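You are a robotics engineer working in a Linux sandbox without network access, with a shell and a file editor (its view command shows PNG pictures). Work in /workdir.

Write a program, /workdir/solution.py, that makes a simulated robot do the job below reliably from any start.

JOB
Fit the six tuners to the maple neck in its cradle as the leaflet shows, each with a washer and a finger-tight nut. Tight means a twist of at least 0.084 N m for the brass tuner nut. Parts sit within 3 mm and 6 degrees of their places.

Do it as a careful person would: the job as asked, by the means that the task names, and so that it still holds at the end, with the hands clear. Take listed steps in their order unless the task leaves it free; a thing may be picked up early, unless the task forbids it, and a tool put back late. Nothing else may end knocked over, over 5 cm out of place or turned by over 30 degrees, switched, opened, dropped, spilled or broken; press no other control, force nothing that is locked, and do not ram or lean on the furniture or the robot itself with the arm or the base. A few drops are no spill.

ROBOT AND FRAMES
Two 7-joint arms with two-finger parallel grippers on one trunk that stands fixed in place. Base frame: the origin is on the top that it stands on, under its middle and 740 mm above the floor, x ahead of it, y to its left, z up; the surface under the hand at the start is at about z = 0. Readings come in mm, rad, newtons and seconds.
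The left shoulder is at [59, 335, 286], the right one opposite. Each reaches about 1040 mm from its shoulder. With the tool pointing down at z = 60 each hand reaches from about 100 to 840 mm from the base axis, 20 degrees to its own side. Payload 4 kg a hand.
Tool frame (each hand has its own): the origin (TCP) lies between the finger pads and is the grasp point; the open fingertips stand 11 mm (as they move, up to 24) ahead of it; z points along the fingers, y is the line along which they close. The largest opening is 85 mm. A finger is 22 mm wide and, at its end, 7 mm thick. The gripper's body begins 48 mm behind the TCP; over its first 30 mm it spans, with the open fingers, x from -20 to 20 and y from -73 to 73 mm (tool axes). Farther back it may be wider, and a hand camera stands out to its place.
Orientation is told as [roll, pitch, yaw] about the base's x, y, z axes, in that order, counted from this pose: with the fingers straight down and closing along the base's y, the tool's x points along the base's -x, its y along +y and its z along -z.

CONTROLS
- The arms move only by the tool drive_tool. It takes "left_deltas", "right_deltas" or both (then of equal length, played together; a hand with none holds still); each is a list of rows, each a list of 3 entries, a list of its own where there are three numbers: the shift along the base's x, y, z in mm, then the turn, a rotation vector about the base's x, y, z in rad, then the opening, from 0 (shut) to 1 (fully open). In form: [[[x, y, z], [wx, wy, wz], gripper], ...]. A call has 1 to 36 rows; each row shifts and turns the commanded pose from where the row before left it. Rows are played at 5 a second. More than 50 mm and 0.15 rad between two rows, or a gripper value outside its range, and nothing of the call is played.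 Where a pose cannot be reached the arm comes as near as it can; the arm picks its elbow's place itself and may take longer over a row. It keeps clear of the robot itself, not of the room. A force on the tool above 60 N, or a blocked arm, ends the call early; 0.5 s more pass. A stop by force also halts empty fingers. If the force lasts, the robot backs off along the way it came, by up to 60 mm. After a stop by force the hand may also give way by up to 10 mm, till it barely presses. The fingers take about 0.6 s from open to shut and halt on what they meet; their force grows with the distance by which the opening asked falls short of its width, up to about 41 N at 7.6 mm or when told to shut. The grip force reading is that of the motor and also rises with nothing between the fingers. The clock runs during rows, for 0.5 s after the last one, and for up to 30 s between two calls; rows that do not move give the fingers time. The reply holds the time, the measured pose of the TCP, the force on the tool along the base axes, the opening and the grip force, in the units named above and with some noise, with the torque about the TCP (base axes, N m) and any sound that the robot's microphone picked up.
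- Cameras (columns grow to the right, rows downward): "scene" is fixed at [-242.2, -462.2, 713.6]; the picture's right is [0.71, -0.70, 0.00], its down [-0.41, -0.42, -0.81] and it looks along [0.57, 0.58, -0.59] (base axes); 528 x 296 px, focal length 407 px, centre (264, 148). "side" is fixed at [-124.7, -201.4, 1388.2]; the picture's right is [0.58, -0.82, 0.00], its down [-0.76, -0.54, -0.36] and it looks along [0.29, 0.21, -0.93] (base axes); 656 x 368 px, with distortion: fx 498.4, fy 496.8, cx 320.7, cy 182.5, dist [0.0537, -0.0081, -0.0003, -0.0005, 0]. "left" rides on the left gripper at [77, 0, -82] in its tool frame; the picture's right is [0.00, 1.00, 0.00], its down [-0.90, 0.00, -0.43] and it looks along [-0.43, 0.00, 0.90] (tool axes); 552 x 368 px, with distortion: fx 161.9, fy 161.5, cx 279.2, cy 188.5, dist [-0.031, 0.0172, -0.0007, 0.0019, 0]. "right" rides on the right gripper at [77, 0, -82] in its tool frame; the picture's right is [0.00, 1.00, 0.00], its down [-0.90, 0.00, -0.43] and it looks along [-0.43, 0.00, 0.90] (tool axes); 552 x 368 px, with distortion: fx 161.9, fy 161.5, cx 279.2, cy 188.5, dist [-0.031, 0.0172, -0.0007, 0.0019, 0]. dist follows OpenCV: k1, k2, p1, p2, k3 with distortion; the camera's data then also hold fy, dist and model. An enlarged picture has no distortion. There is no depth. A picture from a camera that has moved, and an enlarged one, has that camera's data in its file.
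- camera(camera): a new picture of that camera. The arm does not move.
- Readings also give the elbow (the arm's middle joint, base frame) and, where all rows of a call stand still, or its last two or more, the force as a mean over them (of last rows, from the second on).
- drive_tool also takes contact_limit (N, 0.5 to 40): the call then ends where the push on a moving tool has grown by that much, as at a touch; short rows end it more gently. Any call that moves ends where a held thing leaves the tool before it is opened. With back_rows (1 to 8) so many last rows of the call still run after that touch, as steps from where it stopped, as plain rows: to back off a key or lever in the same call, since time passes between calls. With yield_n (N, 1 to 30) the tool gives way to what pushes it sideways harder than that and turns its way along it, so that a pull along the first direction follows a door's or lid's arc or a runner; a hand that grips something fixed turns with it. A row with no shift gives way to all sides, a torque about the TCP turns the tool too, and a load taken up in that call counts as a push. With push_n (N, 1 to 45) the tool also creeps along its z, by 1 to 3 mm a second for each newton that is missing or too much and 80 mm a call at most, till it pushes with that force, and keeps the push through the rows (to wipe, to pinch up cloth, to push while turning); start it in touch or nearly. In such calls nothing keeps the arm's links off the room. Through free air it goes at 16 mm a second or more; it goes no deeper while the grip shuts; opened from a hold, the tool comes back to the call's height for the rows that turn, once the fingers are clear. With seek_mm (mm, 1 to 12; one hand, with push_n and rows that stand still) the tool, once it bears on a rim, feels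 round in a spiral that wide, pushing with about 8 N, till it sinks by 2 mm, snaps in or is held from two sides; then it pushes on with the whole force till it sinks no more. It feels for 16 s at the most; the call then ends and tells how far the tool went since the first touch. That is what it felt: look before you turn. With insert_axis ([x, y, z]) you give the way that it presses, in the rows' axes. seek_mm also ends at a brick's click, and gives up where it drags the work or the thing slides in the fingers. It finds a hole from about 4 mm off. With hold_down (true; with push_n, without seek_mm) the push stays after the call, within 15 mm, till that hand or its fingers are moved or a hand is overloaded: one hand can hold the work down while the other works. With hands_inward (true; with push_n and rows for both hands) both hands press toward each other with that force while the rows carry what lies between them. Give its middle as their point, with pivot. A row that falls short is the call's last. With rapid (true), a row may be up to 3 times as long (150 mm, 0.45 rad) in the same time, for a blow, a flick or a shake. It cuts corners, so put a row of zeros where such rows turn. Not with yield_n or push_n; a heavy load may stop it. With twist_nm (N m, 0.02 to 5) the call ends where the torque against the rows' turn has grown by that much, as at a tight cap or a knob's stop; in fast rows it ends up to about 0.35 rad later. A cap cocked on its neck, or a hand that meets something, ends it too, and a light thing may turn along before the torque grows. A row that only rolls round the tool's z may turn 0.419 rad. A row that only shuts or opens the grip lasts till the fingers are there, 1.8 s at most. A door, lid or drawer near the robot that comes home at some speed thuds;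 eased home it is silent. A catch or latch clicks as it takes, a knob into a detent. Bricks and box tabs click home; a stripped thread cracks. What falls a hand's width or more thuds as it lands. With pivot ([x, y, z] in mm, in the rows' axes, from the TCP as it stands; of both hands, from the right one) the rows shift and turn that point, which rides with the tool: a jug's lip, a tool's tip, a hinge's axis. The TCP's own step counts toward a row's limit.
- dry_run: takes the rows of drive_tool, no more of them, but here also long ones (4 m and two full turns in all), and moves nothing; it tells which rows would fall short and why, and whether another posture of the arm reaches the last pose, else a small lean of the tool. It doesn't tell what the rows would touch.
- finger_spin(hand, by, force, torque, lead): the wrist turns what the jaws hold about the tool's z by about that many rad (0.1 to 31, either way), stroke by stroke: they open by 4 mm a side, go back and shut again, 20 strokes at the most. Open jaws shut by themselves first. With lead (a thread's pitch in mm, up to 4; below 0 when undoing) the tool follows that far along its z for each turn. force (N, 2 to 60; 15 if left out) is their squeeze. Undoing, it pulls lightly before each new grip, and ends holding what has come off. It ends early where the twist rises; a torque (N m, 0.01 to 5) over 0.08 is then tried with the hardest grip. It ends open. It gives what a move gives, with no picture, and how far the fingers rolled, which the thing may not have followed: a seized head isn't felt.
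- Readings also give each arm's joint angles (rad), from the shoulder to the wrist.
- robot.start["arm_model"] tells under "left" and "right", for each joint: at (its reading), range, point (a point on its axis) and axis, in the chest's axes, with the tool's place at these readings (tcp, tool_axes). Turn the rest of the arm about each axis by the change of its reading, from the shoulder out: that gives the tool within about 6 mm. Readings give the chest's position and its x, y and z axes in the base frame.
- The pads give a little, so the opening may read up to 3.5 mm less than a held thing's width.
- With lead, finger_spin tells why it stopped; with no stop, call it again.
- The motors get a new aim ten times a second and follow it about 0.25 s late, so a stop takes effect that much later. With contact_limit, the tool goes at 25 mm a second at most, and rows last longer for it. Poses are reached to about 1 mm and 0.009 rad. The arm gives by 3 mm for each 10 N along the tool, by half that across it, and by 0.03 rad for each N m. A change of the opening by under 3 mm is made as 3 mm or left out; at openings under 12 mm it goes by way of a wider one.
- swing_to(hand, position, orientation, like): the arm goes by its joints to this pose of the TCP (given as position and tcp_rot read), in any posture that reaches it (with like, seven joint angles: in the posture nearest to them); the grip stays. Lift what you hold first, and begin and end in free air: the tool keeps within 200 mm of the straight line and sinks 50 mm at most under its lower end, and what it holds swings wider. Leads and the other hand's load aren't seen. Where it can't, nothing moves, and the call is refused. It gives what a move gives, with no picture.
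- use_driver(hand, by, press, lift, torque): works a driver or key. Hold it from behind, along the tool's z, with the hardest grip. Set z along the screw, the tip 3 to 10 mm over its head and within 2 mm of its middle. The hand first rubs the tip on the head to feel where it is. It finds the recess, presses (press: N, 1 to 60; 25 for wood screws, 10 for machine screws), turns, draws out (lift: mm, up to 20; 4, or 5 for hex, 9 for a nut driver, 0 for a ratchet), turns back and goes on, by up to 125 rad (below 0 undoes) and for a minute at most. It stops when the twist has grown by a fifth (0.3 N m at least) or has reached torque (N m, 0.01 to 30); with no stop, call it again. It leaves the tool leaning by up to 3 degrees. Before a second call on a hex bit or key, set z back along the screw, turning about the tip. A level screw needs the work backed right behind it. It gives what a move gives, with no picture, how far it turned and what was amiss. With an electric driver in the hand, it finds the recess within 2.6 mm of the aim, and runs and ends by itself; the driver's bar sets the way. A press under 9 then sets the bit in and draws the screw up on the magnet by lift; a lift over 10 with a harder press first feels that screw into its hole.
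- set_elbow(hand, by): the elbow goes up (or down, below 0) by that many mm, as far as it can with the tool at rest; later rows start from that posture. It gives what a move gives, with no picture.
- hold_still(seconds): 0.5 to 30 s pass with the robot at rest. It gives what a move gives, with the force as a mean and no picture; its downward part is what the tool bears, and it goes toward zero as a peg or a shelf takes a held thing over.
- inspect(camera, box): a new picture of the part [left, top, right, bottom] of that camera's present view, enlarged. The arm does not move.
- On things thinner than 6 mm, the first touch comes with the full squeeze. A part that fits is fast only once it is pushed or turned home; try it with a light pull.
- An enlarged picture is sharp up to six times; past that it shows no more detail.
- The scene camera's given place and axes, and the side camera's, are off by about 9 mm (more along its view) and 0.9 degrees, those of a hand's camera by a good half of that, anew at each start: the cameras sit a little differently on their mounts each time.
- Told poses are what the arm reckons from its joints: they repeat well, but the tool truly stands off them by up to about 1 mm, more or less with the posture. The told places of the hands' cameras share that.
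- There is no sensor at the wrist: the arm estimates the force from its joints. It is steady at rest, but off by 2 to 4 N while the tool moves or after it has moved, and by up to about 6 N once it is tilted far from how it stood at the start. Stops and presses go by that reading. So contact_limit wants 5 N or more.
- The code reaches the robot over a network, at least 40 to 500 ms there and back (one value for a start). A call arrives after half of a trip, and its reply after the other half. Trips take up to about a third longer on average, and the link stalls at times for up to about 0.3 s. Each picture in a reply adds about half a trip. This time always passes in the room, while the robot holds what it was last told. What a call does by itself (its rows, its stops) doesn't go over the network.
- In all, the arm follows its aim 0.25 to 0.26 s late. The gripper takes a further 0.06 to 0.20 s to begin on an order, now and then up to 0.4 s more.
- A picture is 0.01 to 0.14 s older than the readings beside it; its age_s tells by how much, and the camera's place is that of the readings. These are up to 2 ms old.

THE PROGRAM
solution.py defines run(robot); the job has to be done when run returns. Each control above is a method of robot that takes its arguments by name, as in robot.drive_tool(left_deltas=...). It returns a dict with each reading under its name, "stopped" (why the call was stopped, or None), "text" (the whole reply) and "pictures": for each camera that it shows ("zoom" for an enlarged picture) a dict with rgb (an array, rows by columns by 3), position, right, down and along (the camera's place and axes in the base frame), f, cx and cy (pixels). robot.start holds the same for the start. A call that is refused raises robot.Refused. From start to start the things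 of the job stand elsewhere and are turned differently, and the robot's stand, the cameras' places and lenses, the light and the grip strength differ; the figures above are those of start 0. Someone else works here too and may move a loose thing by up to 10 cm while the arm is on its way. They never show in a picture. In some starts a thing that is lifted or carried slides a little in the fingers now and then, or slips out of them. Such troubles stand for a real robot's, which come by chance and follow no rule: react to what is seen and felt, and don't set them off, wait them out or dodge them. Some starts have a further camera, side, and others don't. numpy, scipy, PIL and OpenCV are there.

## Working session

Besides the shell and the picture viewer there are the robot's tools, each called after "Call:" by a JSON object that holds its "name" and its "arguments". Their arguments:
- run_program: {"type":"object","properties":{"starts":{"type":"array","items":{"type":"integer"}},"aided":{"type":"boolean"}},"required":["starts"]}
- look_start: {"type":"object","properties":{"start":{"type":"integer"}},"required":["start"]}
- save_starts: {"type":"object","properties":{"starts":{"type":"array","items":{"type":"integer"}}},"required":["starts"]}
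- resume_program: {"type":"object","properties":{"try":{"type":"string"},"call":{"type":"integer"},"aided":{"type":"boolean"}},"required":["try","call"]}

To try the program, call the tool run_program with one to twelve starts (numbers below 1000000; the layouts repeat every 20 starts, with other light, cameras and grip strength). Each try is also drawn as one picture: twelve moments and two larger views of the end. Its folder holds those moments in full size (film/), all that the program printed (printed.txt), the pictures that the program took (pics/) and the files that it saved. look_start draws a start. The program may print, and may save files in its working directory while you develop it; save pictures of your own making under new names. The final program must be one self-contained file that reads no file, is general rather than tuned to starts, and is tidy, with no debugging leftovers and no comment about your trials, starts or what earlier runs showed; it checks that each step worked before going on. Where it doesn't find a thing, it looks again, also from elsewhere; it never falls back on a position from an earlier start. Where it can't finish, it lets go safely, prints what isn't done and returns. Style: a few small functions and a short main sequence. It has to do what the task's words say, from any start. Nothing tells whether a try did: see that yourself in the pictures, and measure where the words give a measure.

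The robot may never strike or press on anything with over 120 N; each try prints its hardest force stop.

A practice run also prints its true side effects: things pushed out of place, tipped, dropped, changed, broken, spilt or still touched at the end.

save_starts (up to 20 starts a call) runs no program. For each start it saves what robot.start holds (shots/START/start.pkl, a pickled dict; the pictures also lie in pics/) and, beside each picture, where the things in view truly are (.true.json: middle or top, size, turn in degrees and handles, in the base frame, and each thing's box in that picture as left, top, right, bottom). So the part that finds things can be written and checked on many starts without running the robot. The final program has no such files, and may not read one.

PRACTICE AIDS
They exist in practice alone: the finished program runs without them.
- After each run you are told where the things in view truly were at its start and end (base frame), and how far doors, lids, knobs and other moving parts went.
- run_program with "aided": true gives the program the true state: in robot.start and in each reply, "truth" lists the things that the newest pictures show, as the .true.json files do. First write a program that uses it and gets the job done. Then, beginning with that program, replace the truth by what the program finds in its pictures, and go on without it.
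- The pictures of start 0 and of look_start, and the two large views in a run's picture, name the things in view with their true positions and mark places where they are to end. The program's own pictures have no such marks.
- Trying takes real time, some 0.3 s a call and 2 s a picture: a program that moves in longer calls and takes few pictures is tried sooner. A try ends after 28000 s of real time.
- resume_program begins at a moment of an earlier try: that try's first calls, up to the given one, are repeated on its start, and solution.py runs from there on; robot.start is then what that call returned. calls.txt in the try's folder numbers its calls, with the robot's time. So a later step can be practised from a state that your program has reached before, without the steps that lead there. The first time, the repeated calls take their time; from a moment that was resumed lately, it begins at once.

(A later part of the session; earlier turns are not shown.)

```bash
cd /workdir; cat src/g_tuners.py src/h_neck.py
```

```text
# ---------------------------------------------------------------- tuners

POST_OPENING = 26.
POST_GRIPS = [tool((0, 0, 13 + 11 * abs(np.sin(tilt * DEG))), heading, tilt * DEG)
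              for heading in HEADINGS for tilt in (0, 9, -9, 15, -15, 21, -21, 27, -27, 33, -33)]
SEATING_GRIPS = [grip for grip in POST_GRIPS if np.cos(yaw_of(grip)) < .3]  # the camera sees the key
ATTITUDES = [pose(pitch=np.arccos(1 - (k + .5) / 110)) @ pose(yaw=2.4 * k) @ inv(pose(*MIDDLE))
             for k in range(200)]  # evenly spread, all but upside down
JIGGLES = [pose(*MIDDLE, *turn) @ inv(pose(*MIDDLE)) for turn in .17 * np.r_[np.eye(3), -np.eye(3)]]
HOLDS = [  # post, key and housing: a point on each, the axes along which the jaws may close on it, their opening
    ((0, 0, 28), (1, 1, 0), 20), ((35, 6, 5.5), (0, 0, 1), 17), ((2, 1.5, 5.5), (0, 1, 0), 32), ((35, 6, 5.5), (0, 1, 0), 32)]
NUDGES = [(0, 0), (.6, 0), (0, .7), (0, -.7), (-.7, 0), (.8, .8), (.8, -.8), (-.8, .8), (-.8, -.8), (1.4, 0)]


def stands_at(tuner, goal):
    """Whether a sighting shows the tuner upright at goal."""
    ends = [(0, 0, 0), (0, 0, 45), (35, 0, 0)]
    return tuner.score > .5 and norm(place(tuner.pose, ends) - place(goal, ends), axis=1).max() < 3.3


def sight_tuner(view, shape, guess, others=()):
    """A closer look at a tuner that may lean."""
    leans = [(0, 0), (.25, 0), (-.25, 0), (0, .25), (0, -.25)]
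    found = [find(view, shape, [guess @ pose(0, 0, 12, 0, *by) @ pose(z=-12)], 9, FREELY, others) for by in leans]
    return max(found, key=lambda seen: seen.score - .15 * lean(inv(guess) @ seen.pose))


def sight_held(view, shape, guess):
    """A look at a tuner in the fingers, which may have slid."""
    kept, slid = find(view, shape, [guess], 9, UPRIGHT), sight_tuner(view, shape, guess)
    return slid if slid.score > kept.score + .06 else kept


def parts_of(tuner):
    return [(tuner.pose @ np.diag([1, SIDES[tuner.shape], 1, 1]), *part) for part in PARTS]


def underside(tuner):
    """The point right under a tuner's middle, as low as its lowest part."""
    lowest = place(parts_of(tuner)[0][0], np.concatenate([KEY, HOUSING, KNOB]))[:, 2].min()
    return np.r_[place(tuner.pose, MIDDLE)[:2], lowest]


def match_tuners(view, point, reach, attitudes):
    """Yields rough matches for a tuner near point, however it lies, in groups by place and the best first."""
    x, y, z = view.eye(pose(*point[:2], 20))
    facing = pose(*point[:2], 20, np.arctan2(y, x), np.arctan2(np.hypot(x, y), z))
    frames, matches = [facing @ pose(yaw=angle * DEG) for angle in range(0, 360, 10)], []
    for shape, attitude in itertools.product(FALLEN.values(), attitudes):
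        edges = shape(view.eye(facing @ attitude))
        found = search(view, [(lambda eye: edges, frame @ attitude) for frame in frames], facing, reach, 3)
        matches += [match._replace(shape=shape) for match in found if match.score > .25]
    matches.sort(key=score_of, reverse=True)
    while matches:
        here = [norm((match.pose - matches[0].pose) @ (*MIDDLE, 1)) < 30 for match in matches]
        yield list(itertools.compress(matches, here))
        matches = list(itertools.compress(matches, np.logical_not(here)))


def refine_tuner(views, match):
    """Fits a match in the first picture, and takes its height from the others."""
    seen = fit(views[:1], match.shape, match.pose, LOOSELY, 2)
    if len(views) == 1:
        return seen
    middle = place(seen.pose, MIDDLE)
    ray = views[0].camera[:3, 3] - middle
    starts = [moved(seen.pose, ray * (z - middle[2]) / ray[2]) for z in range(4, 56, 3)]
    start = max(starts, key=lambda start: sum(clarity(view, seen.shape, start) for view in views[1:]))
    seen = fit(views, seen.shape, start, LOOSELY, 2)
    return seen._replace(score=seen.score * (underside(seen)[2] > -4 and lean(seen.pose) < 150 * DEG))


def if_standing(views, tuner):
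    """Fits a tuner anew if it stands, or nearly so."""
    shape, (x, y, z) = TUNERS[SIDES[tuner.shape]], tuner.pose[:3, 3]
    if lean(tuner.pose) < 7 * DEG and z < 2.5:
        return fit(views, shape, pose(x, y, 0, yaw_of(tuner.pose)), ON_MAT)
    return fit(views, shape, tuner.pose, FREELY) if lean(tuner.pose) < 25 * DEG else tuner


def spot_tuners(bench, views, point, reach):
    """Tuners near point that are not yet known."""
    known = bench.loose + [Sighting(1, pocket, TUNERS[key[0]]) for key, pocket in bench.seated.items()]
    for view, tuner in itertools.product(views, known):
        for frame, low, high in parts_of(tuner):
            view.hide(frame, *zip(low - 1.5, high + 1.5))
    if len(views) == 1:
        groups = itertools.islice(match_tuners(views[0], point, reach, ATTITUDES[::2]), 3)
        return distinct([refine_tuner(views, match) for group in groups for match in group[:8]], .48)
    found = [refine_tuner(views, match) for match in next(match_tuners(views[0], point, reach, ATTITUDES), [])[:40]]
    for _ in range(2):
        for seen in distinct(found, .4, 0)[:3]:
            found += [refine_tuner(views, seen._replace(pose=seen.pose @ jiggle)) for jiggle in JIGGLES]
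    return [if_standing(views, tuner) for tuner in distinct(found, .5)]


def count_tuners(bench, near):
    """Checks which pockets are filled, and looks for the tuners that are missing."""
    bench.left.opening = FULL
    view = look(bench.left, bench.nest[:3, 3], 130, 170)
    nest = find(view, nest_shape, [bench.nest], 9, ON_MAT)
    if nest.score > .4:
        bench.nest = nest.pose
    bench.seated = {key: pocket for key, pocket in pockets(bench).items()
                    if stands_at(sight_tuner(view, TUNERS[key[0]], pocket), pocket)}
    print('count: nest %.2f' % nest.score, list(bench.seated), len(bench.loose))  #D
    while len(bench.seated) + len(bench.loose) < 6:
        tuner = hunt(bench, near, partial(spot_tuners, bench), 180)
        filled = {key: pocket for key, pocket in pockets(bench).items()
                  if tuner.shape is TUNERS[key[0]] and stands_at(tuner, pocket)}
        bench.seated.update(filled)
        bench.loose += [] if filled else [tuner]


def pockets(bench):
    return {key: bench.nest @ seat for key, seat in SEATS.items()}


def clear_grips(bench, tuner, grips, opening):
    return [grip for grip in grips if is_clear(bench, tuner.pose @ grip, opening, parts_of(tuner))]


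def take_tuner(arm, tuner, grip, opening):
    """Picks a tuner up; gives its pose in the hand."""
    arm.bench.tried.append(tuner.pose @ grip)
    arm.opening = opening
    arm.bench.use(arm).travel(moved(tuner.pose @ grip, UP * 45))
    on_mat = abs(tuner.pose[2, 3]) + lean(tuner.pose) < .01
    seen = find(arm.view(place(tuner.pose, MIDDLE), 90 if on_mat else 150), tuner.shape, [tuner.pose], 12, ON_MAT if on_mat else NEARLY)
    print('   pick %.2f' % seen.score, six(inv(tuner.pose) @ seen.pose))  #D
    if seen.score < .3:
        raise Trouble('a tuner is not where it was')
    goal = seen.pose @ grip
    arm.move(moved(goal, UP * 36))
    if arm.drive(straight(arm.aim, goal, 4 if on_mat else 1.4), contact_limit=10) and arm.pose[2, 3] > goal[2, 3] + 4:
        raise Trouble('the fingers met something beside a tuner')
    held = inv(arm.pose) @ seen.pose
    arm.grip(0)
    print('   width', arm.width)  #D
    if not 2 < arm.width < opening - 5:
        raise Trouble('the fingers missed a tuner')
    return held


def seat_tuner(arm, shape, held, pocket):
    """Carries the tuner to its pocket and lowers it in."""
    bench, aim = arm.bench, pocket
    arm.travel(moved(pocket @ inv(held), UP * 12))
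    for nudge in NUDGES:
        view = arm.view(pocket[:3, 3], 130)
        seen = sight_held(view, shape, arm.pose @ held)
        nest = find(view, nest_shape, [bench.nest])
        print('   in hand %.2f' % seen.score, six(inv(arm.pose @ held) @ seen.pose), 'nest %.2f' % nest.score, six(inv(bench.nest) @ nest.pose)[:3])  #D
        if seen.score < .28:
            raise Trouble('a tuner has slid in the fingers')
        held = inv(arm.pose) @ seen.pose
        if nest.score > .4:
            aim = nest.pose @ inv(bench.nest) @ pocket
        arm.move(aim @ pose(*nudge, 9) @ inv(held))
        short = arm.feel(aim @ pose(*nudge, -2) @ inv(held))
        print('   short %.1f' % short)  #D
        if short < 4.8:
            break
        arm.rise(6)
    else:
        raise Trouble('a tuner does not go into its pocket')
    arm.grip(POST_OPENING)
    arm.rise(45)
    seen = sight_tuner(arm.view(place(pocket, MIDDLE), 90), shape, aim)
    print('   set %.2f' % seen.score, six(inv(aim) @ seen.pose))  #D
    if not stands_at(seen, aim):
        raise Trouble('a tuner does not stand in its pocket')


def relocate(bench, tuner, grips, goals, opening=POST_OPENING):
    """Sets a tuner down at one of the goals on the mat; tells whether there is a way to do that."""
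    chosen = plan(bench, tuner.pose, clear_grips(bench, tuner, grips, opening), goals)
    if not chosen:
        return False
    arm, grip, goal = chosen
    print('relocate', opening, six(tuner.pose), arm.side, tsix(tuner.pose @ grip), '->', tsix(goal @ grip))  #D
    aim = goal @ inv(take_tuner(arm, tuner, grip, opening))
    arm.travel(moved(aim, UP * 14))
    arm.feel(moved(aim, UP * -8))
    arm.grip(opening + 8)
    arm.rise(45)
    return True


def fetch(bench, tuner):
    """Grips a tuner wherever the fingers find room, and leaves it where the hand can move more freely."""
    spots = sorted(bench.bare_spots(tuner.pose[:3, 3]), key=lambda spot: abs(norm(spot - bench.left.shoulder) - 500) // 70)
    goals = [pose(*spot, yaw) @ moved(tuner.pose, -underside(tuner)) for spot in spots[:40] for yaw in HEADINGS[3::3]]
    frame = parts_of(tuner)[0][0]
    for depth, square, (point, across, opening) in itertools.product((7, 3), (.96, .8), HOLDS):
        hands = [tool(place(frame, point) + UP * (11 * abs(np.sin(tilt)) - depth), heading, tilt)
                 for heading in HEADINGS for tilt in np.arange(-36, 37, 12) * DEG]
        grips = [inv(tuner.pose) @ hand for hand in hands if norm(hand[:3, 1] @ frame[:3, :3] * across) > square]
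        if relocate(bench, tuner, grips, goals, opening):
            return
    bench.tried.clear()
    raise Trouble('a tuner is out of reach')


def set_upright(bench, tuner):
    """Takes a fallen tuner across its post, and tips it up till it drops onto its base."""
    post = tuner.pose[:3, 2]
    bearing = np.arctan2(post[1], post[0])
    grips = [inv(tuner.pose) @ tool(place(tuner.pose, (0, 0, 16 + 11 * np.cos(tilt))) + UP * (11 * np.sin(tilt) - depth),
                                    bearing + np.pi * (way < 0), way * tilt)
             for depth in (8, 5) for tilt in np.arange(0, 61, 10) * DEG for way in (1, -1)]
    tipped = pose(pitch=15 * DEG - lean(tuner.pose)) @ pose(yaw=-bearing) @ tuner.pose
    tipped[:3, 3] = UP * 3
    spots = bench.bare_spots(tuner.pose[:3, 3])
    return relocate(bench, tuner, grips, [pose(*spot, bearing + yaw) @ tipped for spot in spots[::2] for yaw in HEADINGS[::2]])


def stopovers(bench, goals):
    """Places on the mat from which a tuner can be taken to one of the goals."""
    seatings = [(arm, grip) for grip in sorted(SEATING_GRIPS, key=lambda grip: abs(tilt_of(grip)))
                for arm in bench.arms if any(arm.may_reach(goal @ grip) for goal in goals)][:8]
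    stops = [pose(*spot, yaw) for spot in bench.bare_spots(bench.nest[:3, 3])[:60] for yaw in HEADINGS[::4]]
    return [stop for stop in stops if sum(arm.may_reach(stop @ grip) for arm, grip in seatings) > len(seatings) / 2]


def fit_tuner(bench, tuner):
    """Takes the tuner to a pocket, or else to where it can be gripped better."""
    if tuner.shape in FALLEN.values():
        return set_upright(bench, tuner) or fetch(bench, tuner)
    free = {key: pocket for key, pocket in pockets(bench).items()
            if tuner.shape is TUNERS[key[0]] and key not in bench.seated}
    chosen = plan(bench, tuner.pose, clear_grips(bench, tuner, SEATING_GRIPS, POST_OPENING), free.values())
    if not chosen:
        return relocate(bench, tuner, POST_GRIPS, stopovers(bench, free.values())) or fetch(bench, tuner)
    arm, grip, pocket = chosen
    print('tuner', six(tuner.pose)[:4], arm.side, tsix(grip)[3:5], six(pocket)[:4])  #D
    seat_tuner(arm, tuner.shape, take_tuner(arm, tuner, grip, POST_OPENING), pocket)
    bench.seated.update({key: pocket for key in free if free[key] is pocket})


def fit_tuners(bench):
    count_tuners(bench, bench.nest[:3, 3])
    for _ in range(30):
        if len(bench.seated) == 6:
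            return
        bench.loose.sort(key=lambda tuner: (tuner.shape in TUNERS.values(), apart(tuner.pose, bench.nest)))
        succeeds(fit_tuner, bench, bench.loose.pop(0))
        if len(bench.seated) + len(bench.loose) < 6 or not bench.loose:
            count_tuners(bench, bench.latest.aim[:3, 3])
    raise Trouble('a tuner cannot be brought into its pocket')


# ---------------------------------------------------------------- the neck

NECK_LIFT = 105.  # with the headstock's face this high, the neck clears the posts even if it sags
IN_HANDS = np.array([2, 2, 2, .01, .01, .01])


def neck_grip(y, heading, tilt):
    width, depth = (74, 12.5) if y > -90 else (48, 6)
    return tool((0, y, 11 * abs(np.sin(tilt * DEG)) - depth), heading * DEG, tilt * DEG, width)


HEAD_GRIPS = [neck_grip(-21, -90, tilt) for tilt in range(-15, 16, 5)] + [
    neck_grip(y, -90, tilt) for y in range(-110, -201, -30) for tilt in range(20, 36, 5)]
HEEL_GRIPS = [neck_grip(y, heading, tilt)
              for y in range(-440, -279, 40) for heading in (90, -90) for tilt in range(-24, 25, 12)]


def lifted(neck):
    return moved(neck, UP * (NECK_LIFT - neck[2, 3]))


def cradled(nest):
    """The neck's pose in the cradle."""
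    return nest @ pose(0, 1.5, 19.5)


def plan_neck(bench):
    """A grip for each hand, with which both can take the neck all the way."""
    stops = [bench.neck, *straight(lifted(bench.neck), lifted(cradled(bench.nest)), 60), cradled(bench.nest)]

    def cost(grips):
        head, heel = grips
        blocked = sum(not is_clear(bench, bench.neck @ grip, FULL) for grip in grips)
        return (heel[1, 3] - 2 * head[1, 3]) / 100 + 2 * abs(tilt_of(head)) + 3 * abs(tilt_of(heel)) + 10 * blocked

    def works(grips):
        head, heel = (place(grip, HULL[:, :3]) for grip in grips)
        if (norm(head[:, None] - heel, axis=2) - HULL[:, 3:] - HULL[:, 3]).min() < 45:
            return False
        return not any(arm.strain(stop @ grip) for stop in stops for arm, grip in zip(bench.arms, grips))

    grips = cheapest(itertools.product(HEAD_GRIPS, HEEL_GRIPS), cost, works)
    if grips is None:
        raise Trouble('the neck is out of reach')
    return grips


def carry(bench, neck, goal, stride=25., **options):
    """Moves both hands so that the neck between them goes from its pose to goal."""
    way = straight(neck, goal, stride)
    return bench.drive({arm: [step @ inv(neck) @ arm.aim for step in way] for arm in bench.arms}, **options)


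def both_grip(bench, opening):
    for arm in bench.arms:
        arm.opening = opening
    bench.drive({arm: [arm.aim] for arm in bench.arms})


def sight_neck(bench):
    """Finds the neck afresh. It may have been moved, or dropped onto something."""
    left, heights = bench.left, np.arange(14.5, 75, 15)
    guesses = [pose(*bench.neck[:2, 3], z, pitch=roll * DEG) for z in heights for roll in (0, 20, -20, 40, -40)]
    head = find_again(bench, 'neck', head_shape, guesses, 200)
    views = [look(left, place(head, (0, y, 0)), 200, 330, 0.) for y in (-20, -160)]
    head = find(views[0], head_shape, [head]).pose
    level = fit(views, neck_shape, pose(*head[:2, 3], 15, yaw_of(head)), ON_MAT)
    askew = max((fit(views, neck_shape, head @ pose(roll=slope), FREELY, 2.5) for slope in np.arange(-2, 3) * .04),
                key=score_of)
    print('neck %.2f' % level.score, six(level.pose), '%.2f' % askew.score, six(askew.pose))  #D
    bench.neck = level.pose if level.score > askew.score - .1 else askew.pose


def aim_at_posts(bench, grip):
    """Looks at the nest as the left hand will stand over it; gives the neck's goal."""
    left = bench.use(bench.left)
    left.travel(lifted(cradled(bench.nest)) @ grip)
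    nest = find(left.view(bench.nest[:3, 3], 170), nest_shape, [bench.nest])
    print('   nest %.2f' % nest.score, six(inv(bench.nest) @ nest.pose))  #D
    return cradled(nest.pose if nest.score > .35 else bench.nest)


def take_neck(bench, grips):
    """Grips the neck with both hands; gives its pose in the left one."""
    left, hands = bench.left, dict(zip(bench.arms, grips))
    for arm, grip in hands.items():
        arm.opening = FULL
        arm.travel(moved(bench.neck @ grip, UP * 45))
    seen = find(left.view(place(bench.neck, (0, -20, 0)), 170), head_shape, [bench.neck])
    print('   neck near %.2f' % seen.score, six(inv(bench.neck) @ seen.pose))  #D
    if seen.score < .5:
        raise Trouble('the neck is not where it was')
    for arm, grip in hands.items():
        arm.move(moved(seen.pose @ grip, UP * 30))
    bench.shift(hands, UP * -30, 5, contact_limit=10)
    if max(arm.miss(seen.pose @ grip) for arm, grip in hands.items()) > 4:
        bench.tried += [seen.pose @ grip for grip in grips]
        raise Trouble('the fingers met something beside the neck')
    held = inv(left.pose) @ seen.pose
    both_grip(bench, 0)
    print('   widths', left.width, bench.right.width)  #D
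    if not all(38 < arm.width < 80 for arm in hands):
        raise Trouble('the fingers missed the neck')
    return held


def lower_neck(bench, held, goal):
    """Lowers the held neck over the posts; tells whether it went all the way."""
    left, stages = bench.left, (NECK_LIFT - goal[2, 3], 46, 20, -4)
    carry(bench, left.aim @ held, lifted(goal))
    for height, stop in zip(stages, stages[1:]):
        view = left.view(place(goal, (0, 0, height)), 150)
        seen = max((find(view, head_shape, [moved(left.pose @ held, UP * -sag)], 9, IN_HANDS) for sag in (0, 7, 14)),
                   key=score_of)
        print('   in hand %.2f' % seen.score, six(inv(left.pose @ held) @ seen.pose))  #D
        if seen.score < .4:
            raise Trouble('the neck has slid in the fingers')
        held, begin = inv(left.pose) @ seen.pose, moved(goal, UP * min(height - 3, (seen.pose - goal)[2, 3]))
        carry(bench, left.aim @ held, begin)
        carry(bench, begin, moved(goal, UP * stop), 1.5, contact_limit=12)
        print('   down', six(inv(goal) @ left.pose @ held))  #D
        if (left.pose @ held - goal)[2, 3] > max(stop, 0) + 2.5:
            carry(bench, left.aim @ held, lifted(left.aim @ held), 5)
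            return False
    return True


def move_neck(bench, rest):
    """Takes the neck to the cradle; if it has fallen on the tuners or does not go over them, back to its rest."""
    sight_neck(bench)
    left, grips, fallen = bench.left, plan_neck(bench), apart(bench.neck, bench.nest) < 120
    print('   grips', tsix(grips[0]), tsix(grips[1]))  #D
    goal = aim_at_posts(bench, grips[0])
    held = take_neck(bench, grips)
    try:
        carry(bench, left.aim @ held, lifted(left.aim @ held))
        if fallen or not any(lower_neck(bench, held, goal @ pose(*nudge)) for nudge in NUDGES[:5]):
            carry(bench, left.aim @ held, lifted(rest))
            raise Trouble('the neck has to be set aside')
    finally:
        bench.neck = moved(goal, (left.pose @ held - goal)[:3, 3] * [1, 1, 0])
    both_grip(bench, FULL)
    bench.shift(bench.arms, UP * 60)


def is_cradled(bench):
    goal = cradled(bench.nest)
    bench.left.opening = FULL
    view = look(bench.left, goal[:3, 3], 150, 170)
    seen = find(view, posts_shape, [goal], 9, IN_HANDS)
    outline = fit([view], outline_shape, seen.pose, NEARLY)
    print('   set %.2f %.2f' % (seen.score, outline.score), six(inv(goal) @ seen.pose))  #D
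    if min(seen.score, outline.score) < .45 or norm((outline.pose - goal)[:3, 3]) > 4:
        return False
    bench.neck = moved(goal, (seen.pose - goal)[:3, 3])
    return True


def fit_neck(bench):
    rest = bench.neck
    for _ in range(7):
        succeeds(move_neck, bench, rest)
        if is_cradled(bench):
            return
        if apart(bench.neck, bench.nest) > 120:
            fit_tuners(bench)
    raise Trouble('the neck cannot be brought into the cradle')
```

```bash
cd /workdir; cat src/i_rings.py src/j_strays.py
```

```text
# ---------------------------------------------------------------- washers and nuts

TILTS = np.array([0, 4, -4, 8, -8, 12, -12, 16, -16, 21, -21]) * DEG
# Heights are those of the top face. A ring is let go at release above the headstock and slides on to
# seat, or as much as play above that; hover above release, it is well clear of the post.
Kind = namedtuple('Kind', 'name shape size thickness peg seat release hover play least grips')
WASHERS = Kind('washer', washer_shape, size=16, thickness=1.6, peg=-21, seat=1.6, release=5.4, hover=29, play=2,
               least=.3, grips=[tool((0, 0, -4.5), heading, tilt, 16) for heading in HEADINGS[::4] for tilt in TILTS])
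NUTS = Kind('nut', nut_shape, size=13, thickness=6, peg=21, seat=7.6, release=14, hover=26, play=11,
            least=.36, grips=[tool((0, 0, -5.5), heading, tilt, 13) for heading in HEADINGS[::4] for tilt in TILTS])
JUTTING = WASHERS._replace(  # a washer that juts over a corner, with its x pointing inward
    hover=20, grips=[pose(.8, 0, -1.6, 0, tilt * DEG) @ tool((-11, 0, -4.4), heading, 0, 16)
                     for tilt in range(0, 37, 6) for heading in (np.pi, 0)])
IN_FINGERS = np.array([2, 1, .3, .03, .01, .003])
ON_POST = np.array([.5, .5, 1, .2, 0, 0])


def pegs(bench, kind):
    return [bench.rack @ pose(kind.peg, y, kind.thickness - WASHERS.thickness) for y in range(-100, 101, 40)]


def foot_of(neck, hole):
    """The place where a post leaves the headstock."""
    return pose(*place(neck, (*hole, 0)))


def all_round(frames):
    return [frame @ pose(yaw=heading) for frame in frames for heading in HEADINGS]


def shift_of(view, shape, frame):
    """How far off its known pose a picture shows a thing; not at all if it does not show it."""
    seen = find(view, shape, [frame], 4)
    print('   neck %.2f' % seen.score, six(inv(frame) @ seen.pose)[:3])  #D
    return (seen.pose - frame)[:3, 3] * (seen.score > .25)


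def sight_on_post(arm, kind, hole):
    """A look at the washer or nut on a post."""
    view = arm.view(place(arm.bench.neck, (*hole, 8)), 90)
    foot = moved(foot_of(arm.bench.neck, hole), shift_of(view, posts_shape, arm.bench.neck))
    heights, turns = ((0, 2.5, 5, 7.5), (0, 20, 40)) if kind is NUTS else ((0, 4, 8), (0,))
    seen = max((fit([view], kind.shape, foot @ pose(0, 0, kind.seat + z, turn * DEG), ON_POST, 1)
                for z in heights for turn in turns), key=score_of)
    print('   %s on post %.2f' % (kind.name, seen.score), six(inv(foot @ pose(z=kind.seat)) @ seen.pose)[:4])  #D
    return seen, seen.pose[2, 3] - foot[2, 3] - kind.seat


def take_ring(arm, kind, ring, grip):
    """Picks a washer or a nut up; gives its pose in the hand."""
    arm.opening = kind.size + 11
    arm.bench.use(arm).travel(moved(ring @ grip, UP * 22))
    seen = find(arm.view(ring[:3, 3], 70), kind.shape, [ring], 9, ON_MAT)
    print('   pick %.2f' % seen.score, six(inv(ring) @ seen.pose)[:4])  #D
    if seen.score < .3:
        raise Trouble(f'a {kind.name} is not where it was')
    goal = seen.pose @ grip
    arm.move(moved(goal, UP * 12))
    arm.feel(goal)
    arm.grip(0)
    while kind is JUTTING and 16.3 < arm.width < 22 and norm((goal - arm.aim)[:3, 3]) < 3:  # they met the corner
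        print('   corner', arm.width)  #D
        back = moved(arm.aim, (15.2 - arm.width) / 2 * ring[:3, 0])
        arm.grip(kind.size + 8)
        arm.move(back)
        arm.grip(0)
    held = inv(arm.pose) @ seen.pose
    print('   width', arm.width, six(inv(grip) @ inv(held))[:3])  #D
    if abs(arm.width - kind.size) > 3.5:
        raise Trouble(f'the fingers missed a {kind.name}')
    return held


def put_ring(arm, kind, held, goal, landmark):
    """Lowers a held washer or nut to goal and lets go. The landmark (shape, pose) is for taking aim."""
    arm.travel(moved(goal @ inv(held), UP * kind.hover))
    for nudge in NUDGES[:5]:
        view = arm.view(place(goal, (0, 0, 15)), 110)
        seen = find(view, kind.shape, [arm.pose @ held], 6, IN_FINGERS)
        print('   in hand %.2f' % seen.score, six(inv(arm.pose @ held) @ seen.pose)[:3])  #D
        if seen.score < .4:
            raise Trouble(f'a {kind.name} has slid in the fingers')
        held = inv(arm.pose) @ seen.pose
        aim = moved(goal, shift_of(view, *landmark)) @ pose(*nudge) @ inv(held)
        arm.move(moved(aim, UP * (kind.hover - 10)))
        short = arm.feel(aim)
        print('   short %.1f' % short)  #D
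        if short < 4.5:
            arm.grip(kind.size + 8)
            arm.rise(25)
            return
        arm.move(moved(aim, UP * kind.hover))
    raise Trouble(f'a {kind.name} does not go over its post')


def plan_ring(bench, kind, ring, goals):
    chosen = plan(bench, ring, kind.grips, all_round(goals))
    if not chosen:
        raise Trouble(f'a {kind.name} is out of reach')
    print(kind.name, chosen[0].side, tsix(chosen[1])[3:5], six(chosen[2])[:4], bench.robot.n, bench.readings['t'])  #D
    return chosen


def fit_ring(bench, kind, ring, hole, spares):
    ring = make_ready(bench, kind, ring, spares)
    arm, grip, goal = plan_ring(bench, kind, ring, [foot_of(bench.neck, hole) @ pose(z=kind.release)])
    put_ring(arm, kind, take_ring(arm, kind, ring, grip), goal, (posts_shape, bench.neck))
    if not is_on_post(arm, kind, hole):
        raise Trouble(f'a {kind.name} is not to be seen on its post')


def is_on_post(arm, kind, hole):
    seen, gap = sight_on_post(arm, kind, hole)
    return seen.score > kind.least and gap < kind.play


def look_at_post(bench, hole):
    """Brings the left hand's camera to where it has a clear view of a post."""
    arm, foot = bench.left, foot_of(bench.neck, hole)
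    stands = [foot @ tool((0, 0, 30), heading, tilt) for tilt in TILTS for heading in HEADINGS]
    stand = cheapest(stands, lambda stand: abs(tilt_of(stand)) + .1 * np.cos(arm.polar(stand)[3]), arm.may_reach)
    if stand is None:
        raise Trouble('a post cannot be looked at')
    arm.opening = 40
    bench.use(arm).travel(stand)
    return arm


def fit_rings(bench, kind):
    """Brings a washer, or a nut, onto each post."""
    bare, spares = list(HOLES), pegs(bench, kind)
    for _ in range(14):
        if succeeds(fit_ring, bench, kind, spares.pop(0), bare[0], spares):
            bare.pop(0)
        else:
            near = bench.latest.aim[:3, 3]
            bare = [hole for hole in bare if not is_on_post(look_at_post(bench, hole), kind, hole)]
            if len(spares) < len(bare):
                spares.insert(0, find_stray(bench, kind, near, spares))
        if not bare:
            return
    raise Trouble(f'a {kind.name} cannot be brought onto its post')


def fit_washers(bench):
    bench.rack = find_again(bench, 'rack', rack_shape, [bench.rack], 330)
    fit_rings(bench, WASHERS)

# ---------------------------------------------------------------- dropped washers and nuts
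# A flat washer is too thin to be pinched, so it is first dragged till it juts over a corner of
# the top that it lies on. A top is given by its corners, counterclockwise.

Corner = namedtuple('Corner', 'pose spread')  # x points inward, and each edge is spread off x by that angle
ANY_HEIGHT = np.array([2, 2, 6, .1, 0, 0])
SLIDING = np.array([2, 2, 0, .02, 0, 0])
FINGERS = np.array([(x, y, z) for x in (-11, -4, 4, 11) for y in (-6.7, 0, 6.7) for z in (23.7, 14, 4)]
                   + list(itertools.product((-9, 0, 9), (-14, 14), (4, -10))))  # points on the shut fingers
HOOKS = [pose(0, 0, 0, heading, 14 * DEG, roll * DEG) @ tool((-9.5, 5 * np.sign(roll), 0), 0, 0, 0)
         for heading in HEADINGS for roll in (14, -14, 25, -25)]  # a corner of the shut fingers is at the origin


def find_stray(bench, kind, near, spares):
    """Looks for a washer or a nut that is not where it should be; a nut that stands is pushed over."""
    known = spares + [foot_of(bench.neck, hole) for hole in HOLES] + ([] if kind is NUTS else pegs(bench, NUTS))
    rests = [(kind.shape, z, 60, ANY_HEIGHT) for z in (4, 19, 42)] + [(standing_nut_shape, 13, 180, ON_MAT)] * (kind is NUTS)

    def is_new(seen):
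        in_the_open = seen.shape is kind.shape or bench.gaps([seen.pose[:3, 3] - UP * 8])[0] > 5
        return in_the_open and all(apart(seen.pose, ring) > 9 for ring in known)

    def spot(views, point, reach):
        found = []
        for shape, z, span, spread in rests:
            level = pose(*point[:2], z)
            matches = search(views[0], [(shape, guess) for guess in turned(level, range(0, span, 10))], level, reach, 20)
            found += [fit(views, shape, match.pose, spread) for match in list(filter(is_new, matches))[:6]]
        return distinct(filter(is_new, found), .57, 12)

    for _ in range(4):
        stray = hunt(bench, near, spot, 90)
        if stray.shape is kind.shape:
            return stray.pose
        tip_over(bench, stray.pose)
        near = stray.pose[:3, 3]
    raise Trouble('a nut stays on its edge')


def tip_over(bench, nut):
    """Pushes a standing nut over with the shut fingers, toward where there is more room."""
    start = max((side @ pose(-19) for side in turned(nut, (0, 180))),
                key=lambda start: bench.gaps(place(start, [(-10, 0, 0), (40, 0, 0)])).min())
    pushes = [tool((0, 0, -4), heading, tilt, 0) for heading in HEADINGS[::6] for tilt in TILTS]
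    chosen = plan(bench, start, pushes, [start @ pose(17)])
    if not chosen:
        raise Trouble('a nut is out of reach')
    arm, push, goal = chosen
    print('tip over', six(nut), arm.side, tsix(push)[3:5])  #D
    bench.use(arm).grip(0)
    arm.travel(moved(start @ push, UP * 25))
    if arm.feel(start @ push) < 2:
        arm.feel(goal @ push)
    arm.rise(40)


def rectangle(frame, low, high):
    return place(frame, [(x[0], y[1], high[2]) for x, y in ((low, low), (high, low), (high, high), (low, high))])


def inward_normals(top):
    along = np.roll(top, -1, 0) - top
    return np.cross(UP, along / norm(along, axis=1, keepdims=True))


def depth_in(top, points):
    """How far points lie inside a top's outline."""
    return (points @ inward_normals(top).T - (top * inward_normals(top)).sum(1)).min(-1)


def top_under(bench, point):
    """The top of the neck or of the board that a thing at point lies on, or None."""
    tops = [place(bench.neck, [(x, y, 0) for x, y in HEAD]), rectangle(bench.neck, *NECK[1]),
            rectangle(bench.rack, *RACK[0]), rectangle(bench.nest, *CRADLE[0])]
    return next((top for top in tops if depth_in(top, point) > -1 and top[0, 2] < point[2] + 7), None)


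def find_table(bench):
    """The table's top, as far as it belongs to this job; it is found by its near left corner."""
    guess, shape = pose(-120, bench.nest[1, 3] + 435, 0, -45 * DEG), corner_shape(45 * DEG, (2, 80))
    bench.left.opening = FULL
    for heading in LOOKS:
        view = look(bench.left, place(guess, (40, 0, 0)), 200, 330, heading)
        seen = find(view, shape, turned(guess, range(-4, 5, 2)), 90, SLIDING)
        print('   table %.2f' % seen.score, six(seen.pose))  #D
        if seen.score > .3:
            return rectangle(seen.pose @ pose(yaw=45 * DEG), (0, -3000, 0), (800, 0, 0))
    raise Trouble('the corner of the table is not to be seen')


def corners_of(bench, top, goals):
    """The corners of a top from which a jutting washer can be taken to one of the goals."""
    normals, corners = inward_normals(top), []
    for point, before, after in zip(top, np.roll(normals, 1, 0), normals):
        x, y, _ = before + after
        corner = Corner(pose(*point, np.arctan2(y, x)), np.arccos(-before @ after) / 2)
        room = bench.gaps(place(corner.pose, [(-4, -15, 0), (-4, 15, 0)]), point[2] + 2).min()
        if corner.spread < 1 and room > 11.5 and any(
                arm.may_reach(corner.pose @ pose(6) @ grip) and any(arm.may_reach(goal @ grip) for goal in goals)
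                for arm in bench.arms for grip in JUTTING.grips):
            corners.append(corner)
    return corners


def route_to_corner(bench, top, start, corners):
    """Points along a roomy way over a top, from start to just short of one of the corners; and that corner."""
    stops = np.array([start] + [corner.pose[:3, 3] for corner in corners])[:, :2]
    ticks = [np.arange(low - 260, high + 260, 4) for low, high in zip(stops.min(0), stops.max(0))]
    grid = np.array(list(itertools.product(*ticks, start[2:])))
    cells = KDTree(grid[depth_in(top, grid) > 9])
    room = np.minimum(bench.gaps(cells.data + UP, start[2] + 2), depth_in(top, cells.data) + 6)
    toll = 1 + (30 / np.maximum(room - 5, .5)) ** 2
    graph = cells.sparse_distance_matrix(cells, 9.5, output_type='coo_matrix')
    graph.data *= toll[graph.row] + toll[graph.col]
    ends = cells.query([place(corner.pose, (14, 0, 0)) for corner in corners])[1]
    _, onward, _ = dijkstra(graph, indices=ends, min_only=True, return_predecessors=True)
    route = [cells.query(start)[1]]
    while onward[route[-1]] >= 0:
        route.append(onward[route[-1]])
    return np.array([start, *cells.data[route[1:]]]), corners[list(ends).index(route[-1])]


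def hook_for(bench, route, hooks):
    """The arm and the hook that can follow a route the farthest, and that part of the route."""
    options = []
    for hook in hooks:
        points = route[:, None] + place(hook, FINGERS)
        room = bench.gaps(points.reshape(-1, 3), route[0, 2] + 2).reshape(len(route), -1).min(1)
        for arm in bench.arms:
            hitches = (i for i, point in enumerate(route) if room[i] < .5 or not arm.may_reach(moved(hook, point)))
            part = route[:next(hitches, None)]
            if len(part) > 1:
                drawn = np.diff(part, axis=0)  # a hook holds best toward where it leans
                worth = norm(drawn, axis=1).sum() - drawn.sum(0) @ hook[:3, 2]
                options.append((worth * min(room[:len(part)].min(), 4), arm, hook, part))
    for _, arm, hook, part in sorted(options, key=lambda option: -option[0]):
        if arm.reaches(moved(hook, part[0]), then=[moved(hook, point) for point in part[1:]]):
            print('   hook', arm.side, tsix(hook)[3:], len(part), len(route), part[-1])  #D
            return arm, hook, part
    raise Trouble('a washer is out of reach')


def sight_flat(arm, hook, point):
    """Looks at a flat washer near point from over its hook; gives the picture and where the washer is."""
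    arm.bench.use(arm).grip(40)
    arm.travel(moved(hook, point + UP * 38))
    view = arm.view(point, 90)
    seen = find(view, washer_shape, [pose(*point + UP * WASHERS.thickness)], 12, ON_MAT)
    print('   flat %.2f' % seen.score, seen.pose[:3, 3] - point)  #D
    if seen.score < .3:
        raise Trouble('a washer is not where it was')
    return view, seen.pose[:3, 3] - UP * WASHERS.thickness


def drag(arm, hook, route):
    """Hooks the washer at the start of a route and draws it along; gives where the hook ends."""
    arm.grip(0)
    arm.move(moved(hook, route[0] + UP * 8))
    short = arm.feel(moved(hook, route[0] - UP * 4), 6)
    if short < 6.5:
        arm.drive([moved(hook, point + UP * (short - 6)) for point in route], contact_limit=15)
    end = np.r_[(arm.pose - hook)[:2, 3], route[0, 2]]
    print('   dragged %.1f' % short, end - route[-1], arm.reading('force'))  #D
    arm.drive([moved(arm.aim, UP * 4), moved(arm.aim, UP * 8), moved(arm.aim, UP * 38)])
    return end


def jut_out(bench, point, corner):
    """Draws a washer that is near a corner on, till it juts over on both sides; gives its pose."""
    width = 8 / np.tan(corner.spread)  # this far in, the corner is as wide as the washer
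    arm, hook, _ = hook_for(bench, np.array([point, corner.pose[:3, 3]]), HOOKS)
    lag, spare, end = np.zeros(3), 4., None
    for _ in range(7):
        view, point = sight_flat(arm, hook, point)
        seen = find(view, corner_shape(corner.spread, (12, 28)), [corner.pose], 6, SLIDING)
        inside, aside, _ = place(inv(seen.pose), point)
        print('   corner %.2f inside %.1f aside %.1f' % (seen.score, inside, aside), six(inv(corner.pose) @ seen.pose))  #D
        if inside < width - .6 and abs(aside) < 1.6:
            return seen.pose @ pose(inside, aside, WASHERS.thickness)
        if end is not None and norm(end - point) < 5.5:
            lag, spare = end - point, max(spare - 3, 0)
        goal = place(seen.pose, (width / 2 + 2 + spare, 0, 0))
        end = drag(arm, hook, np.linspace(point, goal, 8) + lag)
        point = end - lag
    raise Trouble('a washer does not get to a corner')


def bring_to_corner(bench, point, goals):
    top = top_under(bench, point)
    top = find_table(bench) if top is None else top
    point, corners, hooks = np.r_[point[:2], top[0, 2]], corners_of(bench, top, goals), HOOKS
    for _ in range(16 if corners else 0):
        route, corner = route_to_corner(bench, top, point, corners)
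        if apart(pose(*point), corner.pose) < 22:
            return jut_out(bench, point, corner)
        arm, hook, route = hook_for(bench, route, hooks)
        _, route[0] = sight_flat(arm, hook, point)
        _, point = sight_flat(arm, hook, drag(arm, hook, route))
        stuck = norm(point - route[0]) < 3
        hooks = [other for other in hooks if norm(turn_between(other, hook)) > .3] if stuck else HOOKS
    raise Trouble('a washer does not get to a corner')


def put_back(bench, point, empty):
    """Returns a flat washer to one of the empty pegs; gives that peg."""
    washer = bring_to_corner(bench, point, all_round(empty))
    arm, grip, goal = plan_ring(bench, JUTTING, washer, empty)
    neighbour = min(pegs(bench, NUTS), key=lambda nut: apart(nut, goal))
    put_ring(arm, JUTTING, take_ring(arm, JUTTING, washer, grip), goal, (nut_shape, neighbour))
    return min(empty, key=lambda peg: apart(peg, goal))


def make_ready(bench, kind, ring, spares):
    """Sees to it that a washer or a nut can be gripped; gives its pose."""
    for peg in pegs(bench, kind):
        if apart(ring, peg) < 3:
            return moved(ring, (peg - ring)[:3, 3])
    if kind is WASHERS:
        empty = [peg for peg in pegs(bench, kind) if all(apart(peg, spare) > 9 for spare in spares)]
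        return put_back(bench, ring[:3, 3], empty)
    top = top_under(bench, ring[:3, 3])
    return moved(ring, UP * ((0 if top is None else top[0, 2]) + kind.thickness - ring[2, 3]))
```

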